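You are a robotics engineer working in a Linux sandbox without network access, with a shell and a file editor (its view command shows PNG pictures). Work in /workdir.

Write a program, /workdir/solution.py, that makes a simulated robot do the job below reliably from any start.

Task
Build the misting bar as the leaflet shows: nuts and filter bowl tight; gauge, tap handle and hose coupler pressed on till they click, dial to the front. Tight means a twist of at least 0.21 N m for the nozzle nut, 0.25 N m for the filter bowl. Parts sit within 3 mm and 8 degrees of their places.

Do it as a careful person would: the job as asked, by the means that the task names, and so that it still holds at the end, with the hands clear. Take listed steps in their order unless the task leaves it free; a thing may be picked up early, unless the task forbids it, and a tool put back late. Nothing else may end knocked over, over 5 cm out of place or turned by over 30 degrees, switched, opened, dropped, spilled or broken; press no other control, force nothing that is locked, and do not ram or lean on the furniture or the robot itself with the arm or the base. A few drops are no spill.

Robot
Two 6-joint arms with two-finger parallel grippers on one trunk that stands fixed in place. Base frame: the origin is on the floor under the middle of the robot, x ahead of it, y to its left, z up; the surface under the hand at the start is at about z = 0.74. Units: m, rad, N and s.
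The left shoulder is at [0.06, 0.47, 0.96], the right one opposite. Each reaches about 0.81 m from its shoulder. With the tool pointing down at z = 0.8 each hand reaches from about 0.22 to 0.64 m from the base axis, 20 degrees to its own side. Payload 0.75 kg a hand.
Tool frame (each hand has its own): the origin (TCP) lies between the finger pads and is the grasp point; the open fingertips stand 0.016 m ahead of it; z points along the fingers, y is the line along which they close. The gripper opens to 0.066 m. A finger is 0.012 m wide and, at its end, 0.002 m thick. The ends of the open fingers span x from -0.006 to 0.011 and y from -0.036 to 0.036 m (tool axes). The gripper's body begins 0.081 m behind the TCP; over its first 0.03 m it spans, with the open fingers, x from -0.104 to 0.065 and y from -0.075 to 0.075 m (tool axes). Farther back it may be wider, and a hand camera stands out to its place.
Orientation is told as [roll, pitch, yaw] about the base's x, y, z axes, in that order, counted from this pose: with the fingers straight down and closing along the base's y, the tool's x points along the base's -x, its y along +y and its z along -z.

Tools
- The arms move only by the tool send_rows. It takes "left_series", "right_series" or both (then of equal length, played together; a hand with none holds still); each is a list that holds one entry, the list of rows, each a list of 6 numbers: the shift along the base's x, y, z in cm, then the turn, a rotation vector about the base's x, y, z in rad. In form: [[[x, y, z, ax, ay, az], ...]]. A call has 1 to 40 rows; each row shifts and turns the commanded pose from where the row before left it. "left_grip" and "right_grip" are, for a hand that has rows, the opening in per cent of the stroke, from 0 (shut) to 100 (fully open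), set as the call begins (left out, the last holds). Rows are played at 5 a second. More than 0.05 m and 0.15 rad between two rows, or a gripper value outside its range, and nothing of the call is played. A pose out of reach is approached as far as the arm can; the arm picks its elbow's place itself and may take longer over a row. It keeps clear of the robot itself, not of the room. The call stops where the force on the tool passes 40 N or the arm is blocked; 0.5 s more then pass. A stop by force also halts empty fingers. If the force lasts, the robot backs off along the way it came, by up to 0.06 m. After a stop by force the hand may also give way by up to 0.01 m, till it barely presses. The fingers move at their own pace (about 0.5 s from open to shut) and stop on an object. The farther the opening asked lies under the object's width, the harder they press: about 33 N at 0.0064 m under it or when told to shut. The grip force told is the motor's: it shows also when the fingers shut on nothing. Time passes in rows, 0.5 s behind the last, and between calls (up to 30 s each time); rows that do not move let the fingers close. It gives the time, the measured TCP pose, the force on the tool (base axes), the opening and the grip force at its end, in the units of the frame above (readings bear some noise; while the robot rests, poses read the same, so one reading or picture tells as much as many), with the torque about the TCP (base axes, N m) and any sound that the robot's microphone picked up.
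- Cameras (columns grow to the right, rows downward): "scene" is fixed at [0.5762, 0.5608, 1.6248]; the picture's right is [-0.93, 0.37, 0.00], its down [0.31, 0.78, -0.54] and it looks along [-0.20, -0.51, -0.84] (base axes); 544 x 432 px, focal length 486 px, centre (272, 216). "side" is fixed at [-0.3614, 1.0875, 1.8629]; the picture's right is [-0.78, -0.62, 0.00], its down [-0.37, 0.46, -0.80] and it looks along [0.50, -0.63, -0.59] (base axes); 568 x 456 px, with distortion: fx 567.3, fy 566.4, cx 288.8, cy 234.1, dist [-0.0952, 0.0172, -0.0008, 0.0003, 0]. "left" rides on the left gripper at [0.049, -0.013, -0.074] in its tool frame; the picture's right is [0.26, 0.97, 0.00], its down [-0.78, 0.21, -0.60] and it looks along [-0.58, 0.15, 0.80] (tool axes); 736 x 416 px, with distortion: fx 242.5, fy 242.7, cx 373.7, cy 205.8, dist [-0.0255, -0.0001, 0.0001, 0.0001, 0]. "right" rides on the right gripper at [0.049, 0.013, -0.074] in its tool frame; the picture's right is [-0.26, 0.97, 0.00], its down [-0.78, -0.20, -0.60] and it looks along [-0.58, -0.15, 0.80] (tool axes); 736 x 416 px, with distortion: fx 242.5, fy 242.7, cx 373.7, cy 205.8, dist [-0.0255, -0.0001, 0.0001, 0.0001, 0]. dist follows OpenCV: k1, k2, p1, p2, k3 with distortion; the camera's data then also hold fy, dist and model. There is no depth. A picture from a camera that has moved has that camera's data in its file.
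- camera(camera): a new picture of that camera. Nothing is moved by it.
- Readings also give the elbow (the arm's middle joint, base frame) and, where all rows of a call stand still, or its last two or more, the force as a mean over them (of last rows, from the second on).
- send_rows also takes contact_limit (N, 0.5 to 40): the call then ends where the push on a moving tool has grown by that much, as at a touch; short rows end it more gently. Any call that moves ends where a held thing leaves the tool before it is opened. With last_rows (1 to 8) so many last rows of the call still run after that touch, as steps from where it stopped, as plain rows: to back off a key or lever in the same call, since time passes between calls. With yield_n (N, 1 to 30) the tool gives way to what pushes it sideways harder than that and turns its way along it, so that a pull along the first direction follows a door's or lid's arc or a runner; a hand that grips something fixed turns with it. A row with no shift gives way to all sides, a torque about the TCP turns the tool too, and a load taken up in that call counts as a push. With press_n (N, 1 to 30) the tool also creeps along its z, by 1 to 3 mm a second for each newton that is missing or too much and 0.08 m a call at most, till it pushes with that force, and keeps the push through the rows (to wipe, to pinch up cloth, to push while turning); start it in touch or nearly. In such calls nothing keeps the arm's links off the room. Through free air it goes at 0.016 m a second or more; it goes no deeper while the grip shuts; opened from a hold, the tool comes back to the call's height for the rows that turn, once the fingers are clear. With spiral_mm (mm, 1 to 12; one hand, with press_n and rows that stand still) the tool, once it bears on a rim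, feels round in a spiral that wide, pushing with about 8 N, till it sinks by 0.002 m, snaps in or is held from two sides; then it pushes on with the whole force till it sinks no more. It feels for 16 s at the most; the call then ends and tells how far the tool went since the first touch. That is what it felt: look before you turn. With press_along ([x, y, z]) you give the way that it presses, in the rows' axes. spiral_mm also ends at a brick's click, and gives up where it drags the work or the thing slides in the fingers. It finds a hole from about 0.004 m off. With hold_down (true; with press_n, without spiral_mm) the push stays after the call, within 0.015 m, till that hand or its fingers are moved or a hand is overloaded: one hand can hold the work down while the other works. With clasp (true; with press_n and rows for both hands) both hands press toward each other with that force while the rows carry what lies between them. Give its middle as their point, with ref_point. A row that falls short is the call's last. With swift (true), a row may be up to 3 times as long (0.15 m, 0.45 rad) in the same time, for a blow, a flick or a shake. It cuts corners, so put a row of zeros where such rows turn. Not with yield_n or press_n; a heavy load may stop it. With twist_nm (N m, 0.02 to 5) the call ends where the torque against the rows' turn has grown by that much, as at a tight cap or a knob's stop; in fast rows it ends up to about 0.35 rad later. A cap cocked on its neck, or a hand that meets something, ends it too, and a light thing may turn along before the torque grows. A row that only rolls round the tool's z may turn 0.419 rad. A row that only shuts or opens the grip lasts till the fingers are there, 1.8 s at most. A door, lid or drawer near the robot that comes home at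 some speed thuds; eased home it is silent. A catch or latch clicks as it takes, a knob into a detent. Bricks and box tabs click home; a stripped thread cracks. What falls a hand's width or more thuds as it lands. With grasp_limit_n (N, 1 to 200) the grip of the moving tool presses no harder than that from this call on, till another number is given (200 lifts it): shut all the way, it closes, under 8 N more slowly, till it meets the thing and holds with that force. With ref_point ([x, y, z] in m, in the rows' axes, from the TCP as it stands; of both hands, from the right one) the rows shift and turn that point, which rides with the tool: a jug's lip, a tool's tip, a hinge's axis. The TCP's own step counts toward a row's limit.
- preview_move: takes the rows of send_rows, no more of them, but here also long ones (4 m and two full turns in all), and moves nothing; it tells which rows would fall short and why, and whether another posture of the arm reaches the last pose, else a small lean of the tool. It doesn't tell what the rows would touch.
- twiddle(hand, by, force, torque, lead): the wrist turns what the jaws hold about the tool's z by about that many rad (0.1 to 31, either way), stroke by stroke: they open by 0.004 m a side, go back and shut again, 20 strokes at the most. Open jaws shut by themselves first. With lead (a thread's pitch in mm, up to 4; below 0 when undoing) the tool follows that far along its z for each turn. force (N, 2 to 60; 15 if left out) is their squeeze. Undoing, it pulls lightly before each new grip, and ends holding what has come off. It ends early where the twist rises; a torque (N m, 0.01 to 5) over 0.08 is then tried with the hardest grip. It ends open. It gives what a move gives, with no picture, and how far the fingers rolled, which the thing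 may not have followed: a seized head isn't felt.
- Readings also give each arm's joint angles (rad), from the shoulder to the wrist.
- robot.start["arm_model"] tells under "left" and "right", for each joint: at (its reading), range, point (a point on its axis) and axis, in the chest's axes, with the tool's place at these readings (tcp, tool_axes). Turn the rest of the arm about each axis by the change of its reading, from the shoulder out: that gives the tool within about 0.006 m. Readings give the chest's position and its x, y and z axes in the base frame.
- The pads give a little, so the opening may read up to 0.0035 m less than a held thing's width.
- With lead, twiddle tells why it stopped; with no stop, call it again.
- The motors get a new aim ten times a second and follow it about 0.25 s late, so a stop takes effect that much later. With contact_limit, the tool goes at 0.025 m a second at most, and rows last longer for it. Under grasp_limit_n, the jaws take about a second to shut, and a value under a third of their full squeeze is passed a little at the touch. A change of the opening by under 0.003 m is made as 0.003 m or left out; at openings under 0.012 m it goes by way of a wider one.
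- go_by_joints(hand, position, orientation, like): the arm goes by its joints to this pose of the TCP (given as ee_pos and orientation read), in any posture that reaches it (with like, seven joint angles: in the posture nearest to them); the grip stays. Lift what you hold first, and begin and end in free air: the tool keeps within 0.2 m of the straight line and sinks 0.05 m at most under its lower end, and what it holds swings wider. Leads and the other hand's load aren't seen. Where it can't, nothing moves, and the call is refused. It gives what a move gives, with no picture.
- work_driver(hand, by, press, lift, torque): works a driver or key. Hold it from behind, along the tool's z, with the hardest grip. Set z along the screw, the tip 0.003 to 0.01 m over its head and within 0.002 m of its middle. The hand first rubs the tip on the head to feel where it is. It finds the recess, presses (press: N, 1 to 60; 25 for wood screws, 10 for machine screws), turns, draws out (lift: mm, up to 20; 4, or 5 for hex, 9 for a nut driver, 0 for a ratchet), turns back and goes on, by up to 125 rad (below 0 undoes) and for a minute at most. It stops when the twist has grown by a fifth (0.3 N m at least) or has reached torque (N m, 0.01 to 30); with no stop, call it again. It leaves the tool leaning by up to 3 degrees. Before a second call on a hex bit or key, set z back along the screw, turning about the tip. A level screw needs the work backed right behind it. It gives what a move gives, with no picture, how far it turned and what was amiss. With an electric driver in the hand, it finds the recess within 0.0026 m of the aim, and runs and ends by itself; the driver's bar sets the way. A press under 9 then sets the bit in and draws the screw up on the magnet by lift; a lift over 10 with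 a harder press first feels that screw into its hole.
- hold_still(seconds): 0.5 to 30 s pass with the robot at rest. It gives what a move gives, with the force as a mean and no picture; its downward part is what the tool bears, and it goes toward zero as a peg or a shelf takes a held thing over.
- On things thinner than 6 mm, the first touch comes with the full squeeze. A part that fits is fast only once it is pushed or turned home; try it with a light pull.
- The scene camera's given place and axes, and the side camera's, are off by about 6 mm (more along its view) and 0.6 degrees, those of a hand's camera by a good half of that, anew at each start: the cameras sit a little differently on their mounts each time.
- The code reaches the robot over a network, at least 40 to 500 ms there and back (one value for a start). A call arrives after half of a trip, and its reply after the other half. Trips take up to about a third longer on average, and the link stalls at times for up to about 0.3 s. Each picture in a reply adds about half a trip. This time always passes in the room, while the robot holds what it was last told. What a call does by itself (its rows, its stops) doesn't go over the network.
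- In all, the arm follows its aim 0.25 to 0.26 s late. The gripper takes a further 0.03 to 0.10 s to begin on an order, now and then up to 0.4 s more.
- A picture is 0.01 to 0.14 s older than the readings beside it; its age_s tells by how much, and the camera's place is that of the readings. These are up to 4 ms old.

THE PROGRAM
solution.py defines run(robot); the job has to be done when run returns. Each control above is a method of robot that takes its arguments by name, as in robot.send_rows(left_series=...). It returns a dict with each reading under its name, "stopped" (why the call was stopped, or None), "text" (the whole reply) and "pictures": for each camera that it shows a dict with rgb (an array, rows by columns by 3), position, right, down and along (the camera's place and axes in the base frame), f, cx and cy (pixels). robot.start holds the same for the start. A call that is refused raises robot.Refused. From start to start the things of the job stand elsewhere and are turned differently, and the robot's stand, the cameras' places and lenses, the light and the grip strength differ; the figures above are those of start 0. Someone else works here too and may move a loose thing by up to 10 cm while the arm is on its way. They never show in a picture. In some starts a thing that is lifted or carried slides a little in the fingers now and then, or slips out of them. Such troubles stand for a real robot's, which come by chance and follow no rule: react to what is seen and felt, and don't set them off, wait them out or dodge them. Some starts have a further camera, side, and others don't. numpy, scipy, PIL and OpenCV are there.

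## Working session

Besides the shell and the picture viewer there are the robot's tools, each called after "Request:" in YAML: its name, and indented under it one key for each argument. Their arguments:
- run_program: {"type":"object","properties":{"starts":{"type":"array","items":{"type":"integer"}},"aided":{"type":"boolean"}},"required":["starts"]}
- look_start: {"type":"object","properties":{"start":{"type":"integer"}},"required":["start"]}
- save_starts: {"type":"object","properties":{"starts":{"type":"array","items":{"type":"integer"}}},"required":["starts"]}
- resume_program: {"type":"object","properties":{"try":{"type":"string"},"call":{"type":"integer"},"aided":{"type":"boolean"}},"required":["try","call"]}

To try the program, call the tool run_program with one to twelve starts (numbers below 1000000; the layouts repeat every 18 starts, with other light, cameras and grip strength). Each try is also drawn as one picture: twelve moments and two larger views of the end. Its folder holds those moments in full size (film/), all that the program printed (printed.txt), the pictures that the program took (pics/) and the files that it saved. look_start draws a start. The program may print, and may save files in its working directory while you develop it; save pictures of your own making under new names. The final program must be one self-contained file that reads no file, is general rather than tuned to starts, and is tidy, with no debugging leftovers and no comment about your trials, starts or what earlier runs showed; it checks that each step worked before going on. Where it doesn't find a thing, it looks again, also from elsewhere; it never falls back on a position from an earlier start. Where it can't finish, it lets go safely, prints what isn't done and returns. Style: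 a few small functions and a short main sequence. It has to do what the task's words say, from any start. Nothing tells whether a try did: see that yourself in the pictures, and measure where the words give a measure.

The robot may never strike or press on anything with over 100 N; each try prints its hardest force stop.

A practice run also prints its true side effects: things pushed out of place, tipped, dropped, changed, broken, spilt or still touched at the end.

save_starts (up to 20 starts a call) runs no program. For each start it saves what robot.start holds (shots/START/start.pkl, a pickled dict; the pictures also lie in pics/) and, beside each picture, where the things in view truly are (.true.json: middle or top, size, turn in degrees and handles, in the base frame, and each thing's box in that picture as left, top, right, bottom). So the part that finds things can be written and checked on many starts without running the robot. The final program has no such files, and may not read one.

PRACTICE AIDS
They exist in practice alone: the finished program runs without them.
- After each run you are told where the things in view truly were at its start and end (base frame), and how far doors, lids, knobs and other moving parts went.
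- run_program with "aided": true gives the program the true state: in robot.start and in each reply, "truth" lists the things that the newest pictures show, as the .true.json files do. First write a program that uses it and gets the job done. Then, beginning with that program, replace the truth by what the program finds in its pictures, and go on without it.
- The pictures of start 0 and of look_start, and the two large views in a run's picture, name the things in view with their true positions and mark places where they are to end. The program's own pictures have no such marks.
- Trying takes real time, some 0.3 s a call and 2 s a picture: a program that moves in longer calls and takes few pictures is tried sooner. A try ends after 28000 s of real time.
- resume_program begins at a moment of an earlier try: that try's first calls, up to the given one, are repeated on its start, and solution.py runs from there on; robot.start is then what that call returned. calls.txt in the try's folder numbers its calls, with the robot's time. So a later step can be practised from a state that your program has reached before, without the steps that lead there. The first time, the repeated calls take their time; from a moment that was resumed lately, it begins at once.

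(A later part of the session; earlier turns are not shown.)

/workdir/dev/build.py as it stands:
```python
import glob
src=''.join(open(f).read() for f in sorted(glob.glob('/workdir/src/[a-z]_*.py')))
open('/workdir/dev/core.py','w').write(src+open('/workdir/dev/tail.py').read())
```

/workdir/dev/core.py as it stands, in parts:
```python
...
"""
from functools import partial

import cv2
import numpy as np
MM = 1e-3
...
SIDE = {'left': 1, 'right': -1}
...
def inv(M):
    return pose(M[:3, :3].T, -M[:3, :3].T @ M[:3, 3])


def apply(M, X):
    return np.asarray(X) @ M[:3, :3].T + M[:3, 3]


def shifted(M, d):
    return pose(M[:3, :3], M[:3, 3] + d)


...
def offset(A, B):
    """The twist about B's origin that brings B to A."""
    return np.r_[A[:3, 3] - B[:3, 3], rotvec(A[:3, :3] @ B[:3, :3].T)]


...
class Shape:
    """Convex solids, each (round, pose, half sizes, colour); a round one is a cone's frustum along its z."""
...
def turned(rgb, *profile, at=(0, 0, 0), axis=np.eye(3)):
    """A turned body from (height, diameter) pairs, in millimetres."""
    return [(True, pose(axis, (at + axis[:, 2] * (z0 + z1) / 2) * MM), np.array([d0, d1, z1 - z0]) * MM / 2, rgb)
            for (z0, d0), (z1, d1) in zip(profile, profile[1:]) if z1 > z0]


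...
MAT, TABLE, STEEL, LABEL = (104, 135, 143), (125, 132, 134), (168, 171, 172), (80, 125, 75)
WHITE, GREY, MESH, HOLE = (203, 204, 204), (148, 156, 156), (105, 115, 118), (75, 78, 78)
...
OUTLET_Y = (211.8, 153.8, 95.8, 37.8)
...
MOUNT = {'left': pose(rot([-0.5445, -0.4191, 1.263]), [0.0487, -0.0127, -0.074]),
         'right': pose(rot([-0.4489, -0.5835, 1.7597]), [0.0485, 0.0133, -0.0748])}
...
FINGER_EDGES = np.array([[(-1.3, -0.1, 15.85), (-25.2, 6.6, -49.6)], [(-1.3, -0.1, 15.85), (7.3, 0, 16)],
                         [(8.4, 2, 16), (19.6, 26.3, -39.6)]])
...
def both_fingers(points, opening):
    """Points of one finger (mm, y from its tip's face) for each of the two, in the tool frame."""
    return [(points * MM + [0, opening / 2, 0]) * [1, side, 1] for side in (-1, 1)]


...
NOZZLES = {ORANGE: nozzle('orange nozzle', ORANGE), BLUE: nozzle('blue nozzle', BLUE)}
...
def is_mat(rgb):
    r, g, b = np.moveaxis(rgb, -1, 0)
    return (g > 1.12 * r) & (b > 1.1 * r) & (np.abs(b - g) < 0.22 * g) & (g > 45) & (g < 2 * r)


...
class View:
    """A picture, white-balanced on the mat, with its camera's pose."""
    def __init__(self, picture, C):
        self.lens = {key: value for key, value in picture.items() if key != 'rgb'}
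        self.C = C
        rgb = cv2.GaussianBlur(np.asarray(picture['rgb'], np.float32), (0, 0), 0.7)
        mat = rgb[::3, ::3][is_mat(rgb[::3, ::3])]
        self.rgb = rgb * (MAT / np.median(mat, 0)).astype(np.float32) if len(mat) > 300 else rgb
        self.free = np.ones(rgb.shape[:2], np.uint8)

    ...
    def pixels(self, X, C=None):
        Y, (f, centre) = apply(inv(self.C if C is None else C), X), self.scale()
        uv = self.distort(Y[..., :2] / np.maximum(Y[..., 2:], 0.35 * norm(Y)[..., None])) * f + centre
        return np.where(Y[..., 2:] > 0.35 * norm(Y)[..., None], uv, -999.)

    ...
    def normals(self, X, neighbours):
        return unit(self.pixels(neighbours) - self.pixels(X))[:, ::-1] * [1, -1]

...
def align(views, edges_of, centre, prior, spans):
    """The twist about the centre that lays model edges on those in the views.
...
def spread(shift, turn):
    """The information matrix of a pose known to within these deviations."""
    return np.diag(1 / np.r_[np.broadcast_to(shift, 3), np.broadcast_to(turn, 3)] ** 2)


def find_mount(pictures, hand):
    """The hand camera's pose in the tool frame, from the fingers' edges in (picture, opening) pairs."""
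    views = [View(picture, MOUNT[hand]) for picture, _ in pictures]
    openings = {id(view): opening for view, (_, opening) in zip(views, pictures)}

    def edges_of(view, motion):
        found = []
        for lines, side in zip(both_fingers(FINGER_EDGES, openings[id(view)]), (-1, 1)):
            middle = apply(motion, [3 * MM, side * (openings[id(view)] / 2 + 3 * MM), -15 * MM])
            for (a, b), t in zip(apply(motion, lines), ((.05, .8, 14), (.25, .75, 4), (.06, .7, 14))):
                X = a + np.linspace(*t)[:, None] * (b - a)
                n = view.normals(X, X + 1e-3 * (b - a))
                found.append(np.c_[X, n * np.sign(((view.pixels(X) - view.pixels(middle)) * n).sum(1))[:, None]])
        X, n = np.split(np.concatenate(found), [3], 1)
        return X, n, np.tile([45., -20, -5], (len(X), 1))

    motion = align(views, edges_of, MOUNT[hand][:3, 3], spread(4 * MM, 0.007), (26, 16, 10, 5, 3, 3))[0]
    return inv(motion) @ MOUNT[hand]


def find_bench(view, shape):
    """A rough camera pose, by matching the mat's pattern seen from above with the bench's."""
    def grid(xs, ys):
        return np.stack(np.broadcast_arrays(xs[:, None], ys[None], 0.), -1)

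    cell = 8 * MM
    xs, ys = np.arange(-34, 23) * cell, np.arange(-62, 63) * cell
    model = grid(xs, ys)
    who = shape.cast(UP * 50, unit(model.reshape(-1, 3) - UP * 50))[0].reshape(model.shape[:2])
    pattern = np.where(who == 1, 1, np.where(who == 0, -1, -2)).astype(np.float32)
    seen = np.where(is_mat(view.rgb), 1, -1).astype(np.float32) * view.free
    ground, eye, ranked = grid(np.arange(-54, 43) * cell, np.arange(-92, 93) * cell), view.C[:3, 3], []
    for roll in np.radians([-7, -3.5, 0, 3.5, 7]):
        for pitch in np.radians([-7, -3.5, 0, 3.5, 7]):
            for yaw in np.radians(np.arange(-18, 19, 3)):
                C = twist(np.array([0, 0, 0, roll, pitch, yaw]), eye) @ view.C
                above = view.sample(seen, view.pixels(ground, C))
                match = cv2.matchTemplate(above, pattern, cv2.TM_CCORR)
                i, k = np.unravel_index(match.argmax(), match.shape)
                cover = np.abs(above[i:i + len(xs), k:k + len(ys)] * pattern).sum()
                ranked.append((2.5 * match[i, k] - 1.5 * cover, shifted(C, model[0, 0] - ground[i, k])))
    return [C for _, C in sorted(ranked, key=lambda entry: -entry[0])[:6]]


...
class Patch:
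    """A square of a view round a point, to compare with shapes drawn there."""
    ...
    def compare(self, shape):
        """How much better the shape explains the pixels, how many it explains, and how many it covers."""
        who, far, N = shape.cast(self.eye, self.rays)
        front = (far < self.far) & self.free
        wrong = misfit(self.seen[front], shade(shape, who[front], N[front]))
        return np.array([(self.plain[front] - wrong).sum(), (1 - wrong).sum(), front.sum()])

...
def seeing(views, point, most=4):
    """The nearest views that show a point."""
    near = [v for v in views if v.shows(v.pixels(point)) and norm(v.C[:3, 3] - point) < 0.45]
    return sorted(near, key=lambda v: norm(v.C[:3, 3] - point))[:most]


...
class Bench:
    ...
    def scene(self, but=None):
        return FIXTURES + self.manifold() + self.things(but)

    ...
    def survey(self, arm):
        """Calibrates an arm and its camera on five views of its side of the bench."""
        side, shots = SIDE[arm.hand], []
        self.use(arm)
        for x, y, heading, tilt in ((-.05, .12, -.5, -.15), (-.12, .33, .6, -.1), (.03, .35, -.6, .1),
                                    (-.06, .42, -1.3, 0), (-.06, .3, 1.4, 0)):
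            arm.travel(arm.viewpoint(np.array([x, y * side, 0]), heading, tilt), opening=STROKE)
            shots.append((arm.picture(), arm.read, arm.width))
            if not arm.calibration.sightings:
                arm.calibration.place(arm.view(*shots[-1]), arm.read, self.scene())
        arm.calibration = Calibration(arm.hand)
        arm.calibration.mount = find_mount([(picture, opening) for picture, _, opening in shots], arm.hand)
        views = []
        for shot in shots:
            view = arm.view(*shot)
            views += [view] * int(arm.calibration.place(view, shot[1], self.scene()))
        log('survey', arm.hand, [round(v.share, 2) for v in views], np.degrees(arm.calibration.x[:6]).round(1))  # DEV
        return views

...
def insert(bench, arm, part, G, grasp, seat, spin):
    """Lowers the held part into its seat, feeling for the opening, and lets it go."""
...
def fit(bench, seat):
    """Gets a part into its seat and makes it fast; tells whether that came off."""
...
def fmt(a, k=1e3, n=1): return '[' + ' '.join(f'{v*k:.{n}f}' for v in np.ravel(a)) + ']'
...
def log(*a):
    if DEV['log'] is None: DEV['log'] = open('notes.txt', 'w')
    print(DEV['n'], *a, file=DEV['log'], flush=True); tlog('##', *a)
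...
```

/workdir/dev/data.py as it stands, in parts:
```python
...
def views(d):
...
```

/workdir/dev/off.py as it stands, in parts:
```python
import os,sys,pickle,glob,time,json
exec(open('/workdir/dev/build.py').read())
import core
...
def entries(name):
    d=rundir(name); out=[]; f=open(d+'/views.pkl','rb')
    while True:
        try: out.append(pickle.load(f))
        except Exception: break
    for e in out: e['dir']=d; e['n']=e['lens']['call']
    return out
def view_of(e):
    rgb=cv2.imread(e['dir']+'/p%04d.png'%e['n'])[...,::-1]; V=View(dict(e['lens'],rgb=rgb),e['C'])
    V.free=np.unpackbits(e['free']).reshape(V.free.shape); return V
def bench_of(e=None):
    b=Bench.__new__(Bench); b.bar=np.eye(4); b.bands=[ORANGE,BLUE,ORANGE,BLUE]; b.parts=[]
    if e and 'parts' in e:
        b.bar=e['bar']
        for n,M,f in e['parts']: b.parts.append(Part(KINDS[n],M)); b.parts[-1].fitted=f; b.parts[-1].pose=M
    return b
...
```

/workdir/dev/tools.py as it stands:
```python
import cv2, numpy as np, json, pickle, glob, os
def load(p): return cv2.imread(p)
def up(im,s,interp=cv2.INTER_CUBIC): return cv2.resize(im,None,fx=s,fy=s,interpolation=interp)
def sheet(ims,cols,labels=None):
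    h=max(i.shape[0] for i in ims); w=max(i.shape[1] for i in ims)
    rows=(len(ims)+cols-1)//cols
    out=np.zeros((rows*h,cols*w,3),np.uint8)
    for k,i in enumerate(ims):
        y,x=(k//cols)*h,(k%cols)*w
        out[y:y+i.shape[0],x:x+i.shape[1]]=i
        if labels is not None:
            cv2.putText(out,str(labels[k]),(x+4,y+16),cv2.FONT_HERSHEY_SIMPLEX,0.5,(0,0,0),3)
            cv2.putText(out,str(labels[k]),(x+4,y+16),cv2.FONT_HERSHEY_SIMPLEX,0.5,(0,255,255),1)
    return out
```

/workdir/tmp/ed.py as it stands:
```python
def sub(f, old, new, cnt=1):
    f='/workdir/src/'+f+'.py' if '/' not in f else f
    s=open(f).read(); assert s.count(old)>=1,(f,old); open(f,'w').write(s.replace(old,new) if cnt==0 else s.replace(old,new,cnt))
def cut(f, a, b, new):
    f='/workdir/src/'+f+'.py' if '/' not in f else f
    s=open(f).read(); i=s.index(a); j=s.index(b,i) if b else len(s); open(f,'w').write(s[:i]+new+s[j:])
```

View /workdir/tmp/a.png

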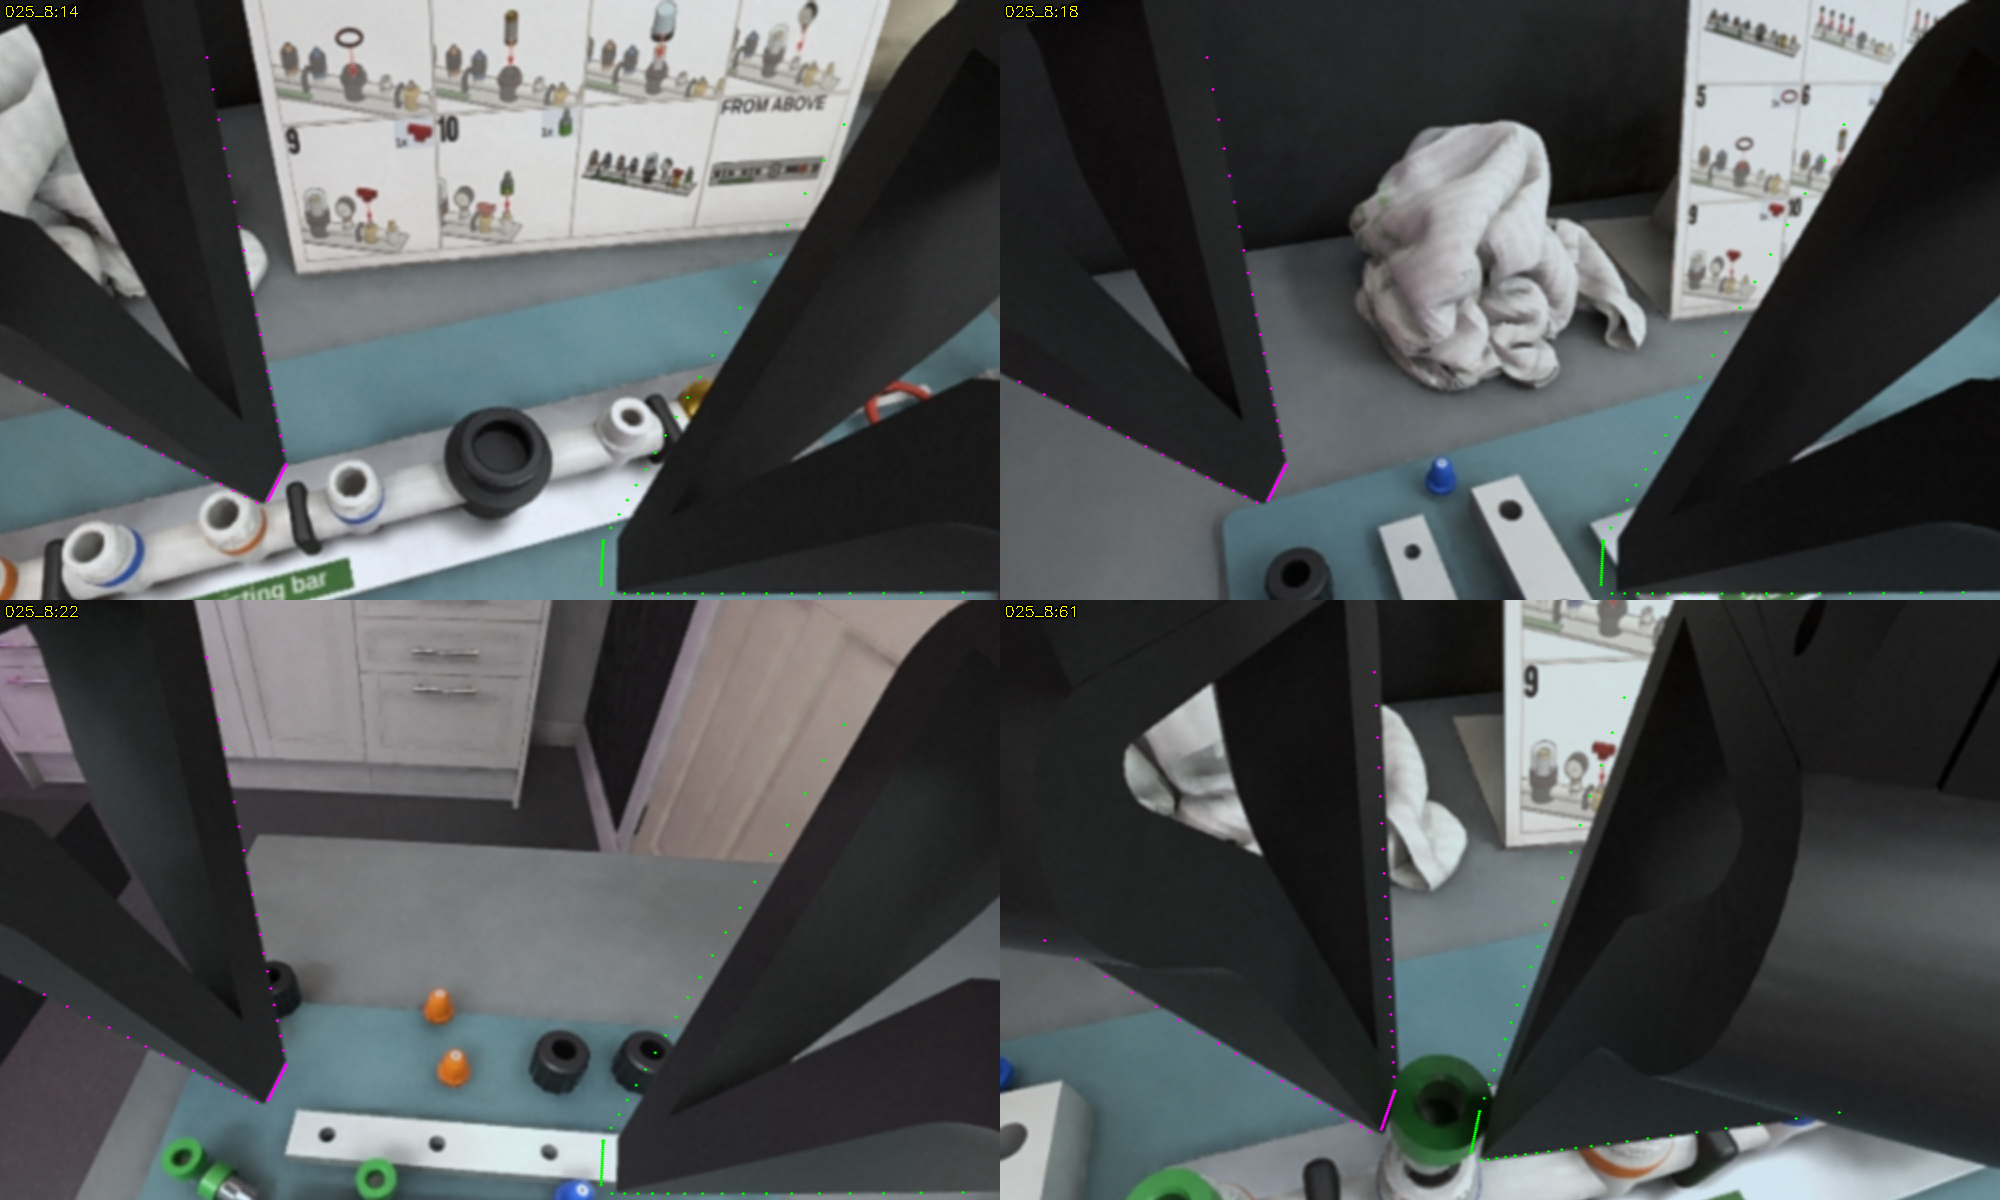

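```bash
cd /workdir/tmp; python - <<'E'
from ed import *
cut('c_vision','def find_mount','def find_bench','''def finger_edges(view, M, opening):
    """Edge points of the fingers of a tool at M, their outward normals in the picture and the colour step due."""
    found = []
    for lines, side in zip(both_fingers(FINGER_EDGES, opening), (-1, 1)):
        middle = apply(M, [3 * MM, side * (opening / 2 + 3 * MM), -15 * MM])
        for (a, b), t in zip(apply(M, lines), ((.05, .8, 14), (.25, .75, 4), (.06, .7, 14))):
            X = a + np.linspace(*t)[:, None] * (b - a)
            n = view.normals(X, X + 1e-3 * (b - a))
            found.append(np.c_[X, n * np.sign(((view.pixels(X) - view.pixels(middle)) * n).sum(1))[:, None]])
    X, n = np.split(np.concatenate(found), [3], 1)
    return X, n, np.tile([45., -20, -5], (len(X), 1))


def find_mount(views, opening, nominal):
    """The hand camera's pose in the tool frame, from the fingers' edges in its views."""
    fits = []
    for d in np.r_[np.zeros((1, 3)), np.array(list(product((-5, 5), (-4, 4), (-6, 6)))) * MM]:
        for view in views:
            view.C = shifted(nominal, d)
        motion, _, share, _ = align(views, lambda v, m: finger_edges(v, m, opening), view.C[:3, 3],
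                                    spread(8 * MM, 0.007), (26, 16, 10, 5, 3, 3))
        fits.append((share, inv(motion) @ view.C))
    return max(fits, key=lambda fit: fit[0])[1]


''')
sub('a_base','from functools import partial\n','from functools import partial\nfrom itertools import product\n')
E
cd ..; cat > tmp/mt2.py <<'E'
import sys; sys.path.insert(0,'/workdir/dev')
from off import *
import core
al=core.align; got=[]
def spy(*a): r=al(*a); got.append(r[2]); return r
core.align=spy
for d in sorted(glob.glob('/workdir/runs/02[0-6]_start*')):
    name=d.split('/')[-1].replace('start','')
    try: E=[e for e in entries(name) if e['what']=='survey']
    except Exception: continue
    for h in SIDE:
        Es=[e for e in E if (e['n']>12)==(h=='left')]
        if not Es: continue
        Vs=[view_of(e) for e in Es]
        for v in Vs: v.free[:]=1
        got.clear(); t=time.time(); m=find_mount(Vs,0.066,MOUNT[h])
        print(name,h,fmt(offset(m,MOUNT[h])),fmt(got,1,2),'%.1f'%(time.time()-t),flush=True)
E
python tmp/mt2.py
```

```text
022_0 left [-2.5 -0.3 3.4 -3.3 -3.6 0.9] [0.93 0.93 0.93 0.93 0.93 0.93 0.93 0.93 0.93] 0.3
022_0 right [-0.1 1.4 -1.1 1.2 0.0 3.3] [0.91 0.91 0.91 0.91 0.91 0.91 0.91 0.91 0.91] 0.3
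022_1 left [1.9 0.1 -2.8 -4.8 -5.2 1.6] [0.93 0.93 0.93 0.93 0.93 0.93 0.93 0.93 0.93] 0.3
022_1 right [-2.8 -1.7 1.9 5.9 1.0 -4.3] [0.93 0.93 0.93 0.93 0.93 0.93 0.93 0.93 0.93] 0.3
022_2 left [-4.2 -1.8 -0.2 -5.3 4.0 4.7] [0.96 0.96 0.95 0.96 0.95 0.96 0.43 0.96 0.26] 0.3
022_2 right [-3.3 -2.8 7.6 0.6 -0.7 -4.9] [0.94 0.94 0.94 0.94 0.94 0.94 0.94 0.94 0.94] 0.3
022_3 left [-0.3 -2.3 4.3 -7.7 -0.3 0.1] [0.94 0.94 0.94 0.37 0.94 0.94 0.94 0.94 0.94] 0.3
022_3 right [1.5 3.4 -7.9 2.9 5.7 -3.3] [0.94 0.94 0.94 0.94 0.94 0.94 0.94 0.94 0.94] 0.3
022_5 left [-6.7 0.1 3.7 0.4 -0.3 3.1] [0.93 0.93 0.93 0.93 0.93 0.68 0.22 0.93 0.25] 0.3
022_5 right [-3.6 -2.3 8.1 1.3 0.8 0.0] [0.90 0.90 0.90 0.89 0.90 0.90 0.89 0.89 0.89] 0.3
022_6 left [5.9 -0.1 -6.4 -8.4 1.9 -3.4] [0.97 0.28 0.97 0.33 0.97 0.97 0.97 0.97 0.97] 0.3
022_6 right [3.3 -1.9 0.8 1.5 -0.1 3.4] [0.94 0.41 0.94 0.41 0.94 0.94 0.94 0.94 0.94] 0.3
022_7 left [2.2 1.8 0.6 -6.4 1.6 -1.6] [0.93 0.37 0.93 0.36 0.93 0.93 0.93 0.93 0.93] 0.3
022_7 right [2.2 -3.4 1.3 0.0 -3.7 2.9] [0.93 0.93 0.93 0.93 0.93 0.93 0.93 0.93 0.93] 0.3
022_8 left [-7.2 5.2 5.5 -1.8 4.0 3.9] [0.91 0.64 0.64 0.91 0.91 0.43 0.21 0.91 0.24] 0.3
022_8 right [-3.0 0.4 0.2 8.9 7.4 -5.7] [0.93 0.93 0.93 0.93 0.93 0.93 0.24 0.93 0.93] 0.3
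022_9 left [1.1 5.8 0.1 -2.8 -1.1 -2.3] [0.95 0.27 0.20 0.95 0.95 0.95 0.33 0.95 0.95] 0.3
022_9 right [-0.2 3.5 -4.5 -2.1 -0.0 2.2] [0.95 0.95 0.95 0.95 0.95 0.95 0.95 0.95 0.95] 0.3
024_13 left [-0.2 0.0 -0.3 -1.2 -0.2 4.6] [0.93 0.93 0.93 0.93 0.93 0.93 0.93 0.93 0.93] 0.3
024_13 right [-2.4 -5.0 10.4 2.8 0.8 -2.0] [0.89 0.89 0.89 0.66 0.89 0.89 0.89 0.45 0.89] 0.2
024_2 left [-4.2 -1.8 -0.2 -5.3 4.1 4.6] [0.95 0.95 0.95 0.95 0.95 0.95 0.44 0.95 0.26] 0.3
024_2 right [-3.3 -2.8 7.6 0.8 -0.9 -4.8] [0.94 0.94 0.94 0.94 0.94 0.94 0.94 0.94 0.94] 0.3
024_4 left [0.4 -2.9 1.5 -4.3 -5.5 1.3] [0.92 0.92 0.92 0.92 0.92 0.92 0.92 0.92 0.92] 0.3
024_4 right [-2.3 -1.3 -0.8 2.6 -8.9 8.5] [0.94 0.94 0.94 0.94 0.94 0.94 0.94 0.94 0.22] 0.3
024_9 left [1.1 5.8 0.1 -2.9 -1.0 -2.3] [0.95 0.94 0.22 0.95 0.95 0.95 0.34 0.95 0.95] 0.3
024_9 right [-0.2 3.5 -4.5 -2.2 -0.1 2.1] [0.95 0.95 0.95 0.95 0.95 0.95 0.95 0.95 0.95] 0.3
025_0 left [-2.5 -0.3 3.4 -3.4 -3.7 0.9] [0.92 0.92 0.92 0.92 0.92 0.92 0.92 0.92 0.92] 0.3
025_0 right [-0.1 1.4 -1.1 1.1 -0.0 3.2] [0.91 0.91 0.91 0.91 0.91 0.91 0.91 0.91 0.91] 0.3
025_13 left [-0.2 -0.0 -0.3 -1.5 -0.3 4.4] [0.92 0.92 0.92 0.92 0.92 0.92 0.92 0.92 0.92] 0.3
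025_13 right [-2.4 -4.9 10.4 3.0 0.8 -1.9] [0.90 0.90 0.90 0.68 0.90 0.90 0.90 0.67 0.90] 0.2
025_15 left [-0.4 -0.6 1.2 -4.4 -2.5 0.6] [0.93 0.93 0.93 0.93 0.93 0.93 0.93 0.93 0.93] 0.3
025_15 right [2.4 0.9 -3.0 4.3 -0.6 2.6] [0.95 0.95 0.95 0.95 0.95 0.95 0.95 0.95 0.95] 0.3
025_2 left [-4.2 -1.8 -0.2 -5.3 3.8 4.6] [0.95 0.95 0.95 0.95 0.95 0.95 0.43 0.95 0.25] 0.3
025_2 right [-3.3 -2.8 7.6 0.7 -0.7 -4.9] [0.94 0.94 0.94 0.94 0.94 0.94 0.94 0.94 0.94] 0.3
025_4 left [0.4 -2.9 1.5 -4.4 -5.5 1.3] [0.91 0.91 0.91 0.91 0.91 0.91 0.91 0.91 0.91] 0.3
025_4 right [-2.3 -1.3 -0.8 2.6 -8.9 8.5] [0.93 0.93 0.93 0.93 0.93 0.93 0.93 0.93 0.24] 0.3
025_8 left [-7.2 5.2 5.5 -1.7 4.0 3.9] [0.63 0.65 0.68 0.90 0.90 0.42 0.22 0.90 0.24] 0.3
025_8 right [-3.0 0.4 0.2 8.8 7.3 -5.7] [0.93 0.93 0.93 0.93 0.93 0.93 0.26 0.93 0.93] 0.3
```

```bash
cd /workdir; cat > tmp/wb.py <<'E'
import sys; sys.path.insert(0,'/workdir/dev')
from off import *
for s in (0,2,4,8,13,15):
    E=entries('025_%d'%s)
    for h in SIDE:
        R=[]
        for e in E:
            if e.get('hand',('left' if e['n']>12 else 'right'))!=h: continue
            rgb=cv2.GaussianBlur(cv2.imread(e['dir']+'/p%04d.png'%e['n'])[...,::-1].astype(np.float32),(0,0),0.7)[::3,::3]
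            m=rgb[is_mat(rgb)]; R.append((e['n'],len(m),*(np.median(m,0) if len(m) else np.zeros(3))))
        R=np.array(R); ref=R[0,2:]; L=np.log((R[:,2:]+1e-3)/ref); br=L.mean(1); cast=np.abs(L-br[:,None]).max(1)
        print(s,h,'ref',ref.round(),'bright',np.exp(np.percentile(br,[0,2,10,50,90,100])).round(2),'cast',np.percentile(cast,[50,90,98,100]).round(3),'n',np.percentile(R[:,1],[0,5,50]).round())
        for r,b,c in zip(R,br,cast):
            if abs(b)>0.4 or c>0.06: print('     ',r.round(),round(np.exp(b),2),round(c,3))
E
python tmp/wb.py 2>&1 | cut -c1-170 | head -80
```

```text
0 left ref [124. 158. 149.] bright [0.6  0.65 0.8  0.92 1.02 1.19] cast [0.009 0.019 0.028 0.031] n [2045. 2358. 5612.]
      [ 115. 5401.   73.   95.   91.] 0.6 0.017
      [ 196. 4031.   79.  102.   99.] 0.65 0.019
      [ 283. 3589.   77.   97.   92.] 0.62 0.005
0 right ref [112. 140. 136.] bright [0.83 0.84 0.89 1.   1.08 1.26] cast [0.007 0.013 0.018 0.025] n [3505. 5664. 8863.]
2 left ref [105. 134. 137.] bright [0.78 0.84 0.91 1.02 1.12 1.27] cast [0.007 0.021 0.035 0.048] n [4174. 4710. 7698.]
2 right ref [106. 143. 147.] bright [0.43 0.62 0.95 1.07 1.15 1.24] cast [0.016 0.052 0.103 0.121] n [ 2529.  8079. 12923.]
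      [    9. 11523.   130.   156.   157.] 1.13 0.086
      [ 272. 2529.   52.   60.   60.] 0.44 0.121
      [ 283. 2783.   52.   59.   59.] 0.43 0.12
      [  771. 12928.   120.   149.   149.] 1.07 0.066
      [  775. 13733.   123.   153.   153.] 1.09 0.064
      [  949. 14780.   120.   146.   149.] 1.06 0.074
4 left ref [104. 138. 143.] bright [0.79 0.82 0.86 0.96 1.09 1.17] cast [0.009 0.017 0.028 0.03 ] n [2749. 2906. 6871.]
4 right ref [ 92. 123. 130.] bright [0.87 0.93 0.98 1.14 1.29 1.37] cast [0.01  0.018 0.021 0.022] n [3424. 3453. 6635.]
8 left ref [110. 134. 135.] bright [0.8  0.86 0.91 1.04 1.12 1.2 ] cast [0.011 0.022 0.026 0.027] n [3563. 3611. 6580.]
8 right ref [114. 145. 148.] bright [0.9  0.9  0.9  0.98 1.   1.  ] cast [0.005 0.006 0.006 0.007] n [5427. 5582. 6585.]
13 left ref [104. 124. 118.] bright [0.73 0.76 0.84 1.   1.1  1.22] cast [0.007 0.02  0.027 0.031] n [ 882. 1603. 4741.]
13 right ref [116. 144. 142.] bright [0.73 0.79 0.85 0.92 0.99 1.06] cast [0.01  0.027 0.031 0.041] n [ 2322.  6174. 10344.]
15 left ref [113. 150. 156.] bright [0.68 0.74 0.82 0.97 1.04 1.11] cast [0.012 0.022 0.035 0.039] n [3785. 5232. 8230.]
15 right ref [103. 132. 134.] bright [0.93 0.94 0.95 1.   1.17 1.17] cast [0.004 0.026 0.029 0.03 ] n [3527. 3568. 6766.]
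```

```bash
cd /workdir/tmp; python - <<'E'
from ed import *
sub('c_vision','''        self.rgb = rgb * (MAT / np.median(mat, 0)).astype(np.float32) if len(mat) > 300 else rgb
''','''        gain = MAT / np.median(mat, 0) if len(mat) > 300 else np.ones(3)
        self.rgb = rgb * gain.astype(np.float32) if gain.max() < 1.8 else rgb
''')
sub('h_bench','''        arm.calibration.mount = find_mount([(picture, opening) for picture, _, opening in shots], arm.hand)
''','''        arm.calibration.mount = find_mount([View(shot[0], None) for shot in shots], arm.width, MOUNT[arm.hand])
''')
E
cd ..; cat > tmp/bd.py <<'E'
import sys; sys.path.insert(0,'/workdir/dev')
from off import *
for d in sorted(glob.glob('/workdir/runs/02[2-5]_start*')):
    name=d.split('/')[-1].replace('start','')
    try: E=[e for e in entries(name) if e['what']=='survey']
    except Exception: continue
    if not E: continue
    views=[view_of(e) for e in E]; b=bench_of(); b.bands=[WHITE]*4
    out=[]
    for y in OUTLET_Y:
        centre=np.array([0,y,42.6])*MM
        r=[[Patch(v,centre,0.02,b.scene()).compare(Shape(turned(rgb,(39.1,27.8),(46.1,27.8),at=(0,y,0)))) for v in seeing(views,centre)] for rgb in NOZZLES]
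        r=np.array(r)
        out.append('n%d '%r.shape[1]+(fmt(r.sum(1)[:,1],1,0)+'/%d'%r.sum(1)[0,2] if r.shape[1] else ''))
    print(name,' | '.join(out),flush=True)
E
python tmp/bd.py
```

```text
022_0 n2 [268 0]/341 | n3 [0 372]/513 | n2 [228 0]/275 | n2 [0 227]/306
022_1 n3 [383 0]/455 | n3 [0 380]/458 | n2 [248 0]/310 | n1 [0 81]/113
022_2 n3 [332 0]/421 | n3 [0 355]/453 | n2 [259 0]/324 | n2 [0 179]/229
022_3 n3 [408 0]/482 | n3 [0 415]/498 | n2 [272 0]/355 | n1 [0 115]/145
022_5 n3 [404 0]/472 | n3 [0 393]/455 | n2 [186 0]/261 | n1 [0 10]/50
022_6 n4 [512 0]/595 | n3 [0 381]/454 | n1 [62 0]/92 | n1 [0 87]/117
022_7 n3 [382 0]/472 | n3 [0 389]/475 | n3 [333 0]/410 | n1 [0 44]/93
022_8 n3 [400 0]/488 | n3 [0 409]/512 | n2 [259 0]/310 | n1 [0 42]/80
022_9 n4 [515 0]/587 | n3 [0 397]/461 | n2 [257 0]/310 | n1 [0 93]/119
024_13 n4 [396 0]/526 | n3 [0 299]/468 | n3 [345 0]/436 | n1 [0 71]/95
024_2 n3 [334 0]/421 | n3 [0 360]/452 | n2 [264 0]/324 | n2 [0 178]/226
024_4 n3 [341 0]/429 | n3 [0 318]/414 | n1 [9 0]/47 | n0 
024_9 n4 [520 0]/590 | n3 [0 396]/465 | n2 [268 0]/312 | n1 [0 92]/117
025_0 n2 [268 0]/342 | n3 [0 375]/515 | n2 [228 0]/275 | n2 [0 219]/305
025_13 n4 [394 0]/532 | n3 [0 298]/461 | n3 [339 0]/437 | n1 [0 73]/95
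025_15 n3 [386 0]/462 | n3 [0 413]/484 | n2 [300 0]/349 | n2 [0 248]/293
025_2 n3 [332 0]/422 | n3 [0 361]/453 | n2 [264 0]/324 | n2 [0 175]/225
025_4 n3 [337 0]/430 | n3 [0 320]/413 | n1 [9 0]/47 | n0 
025_8 n3 [407 0]/493 | n3 [0 418]/508 | n2 [253 0]/312 | n1 [0 38]/80
```

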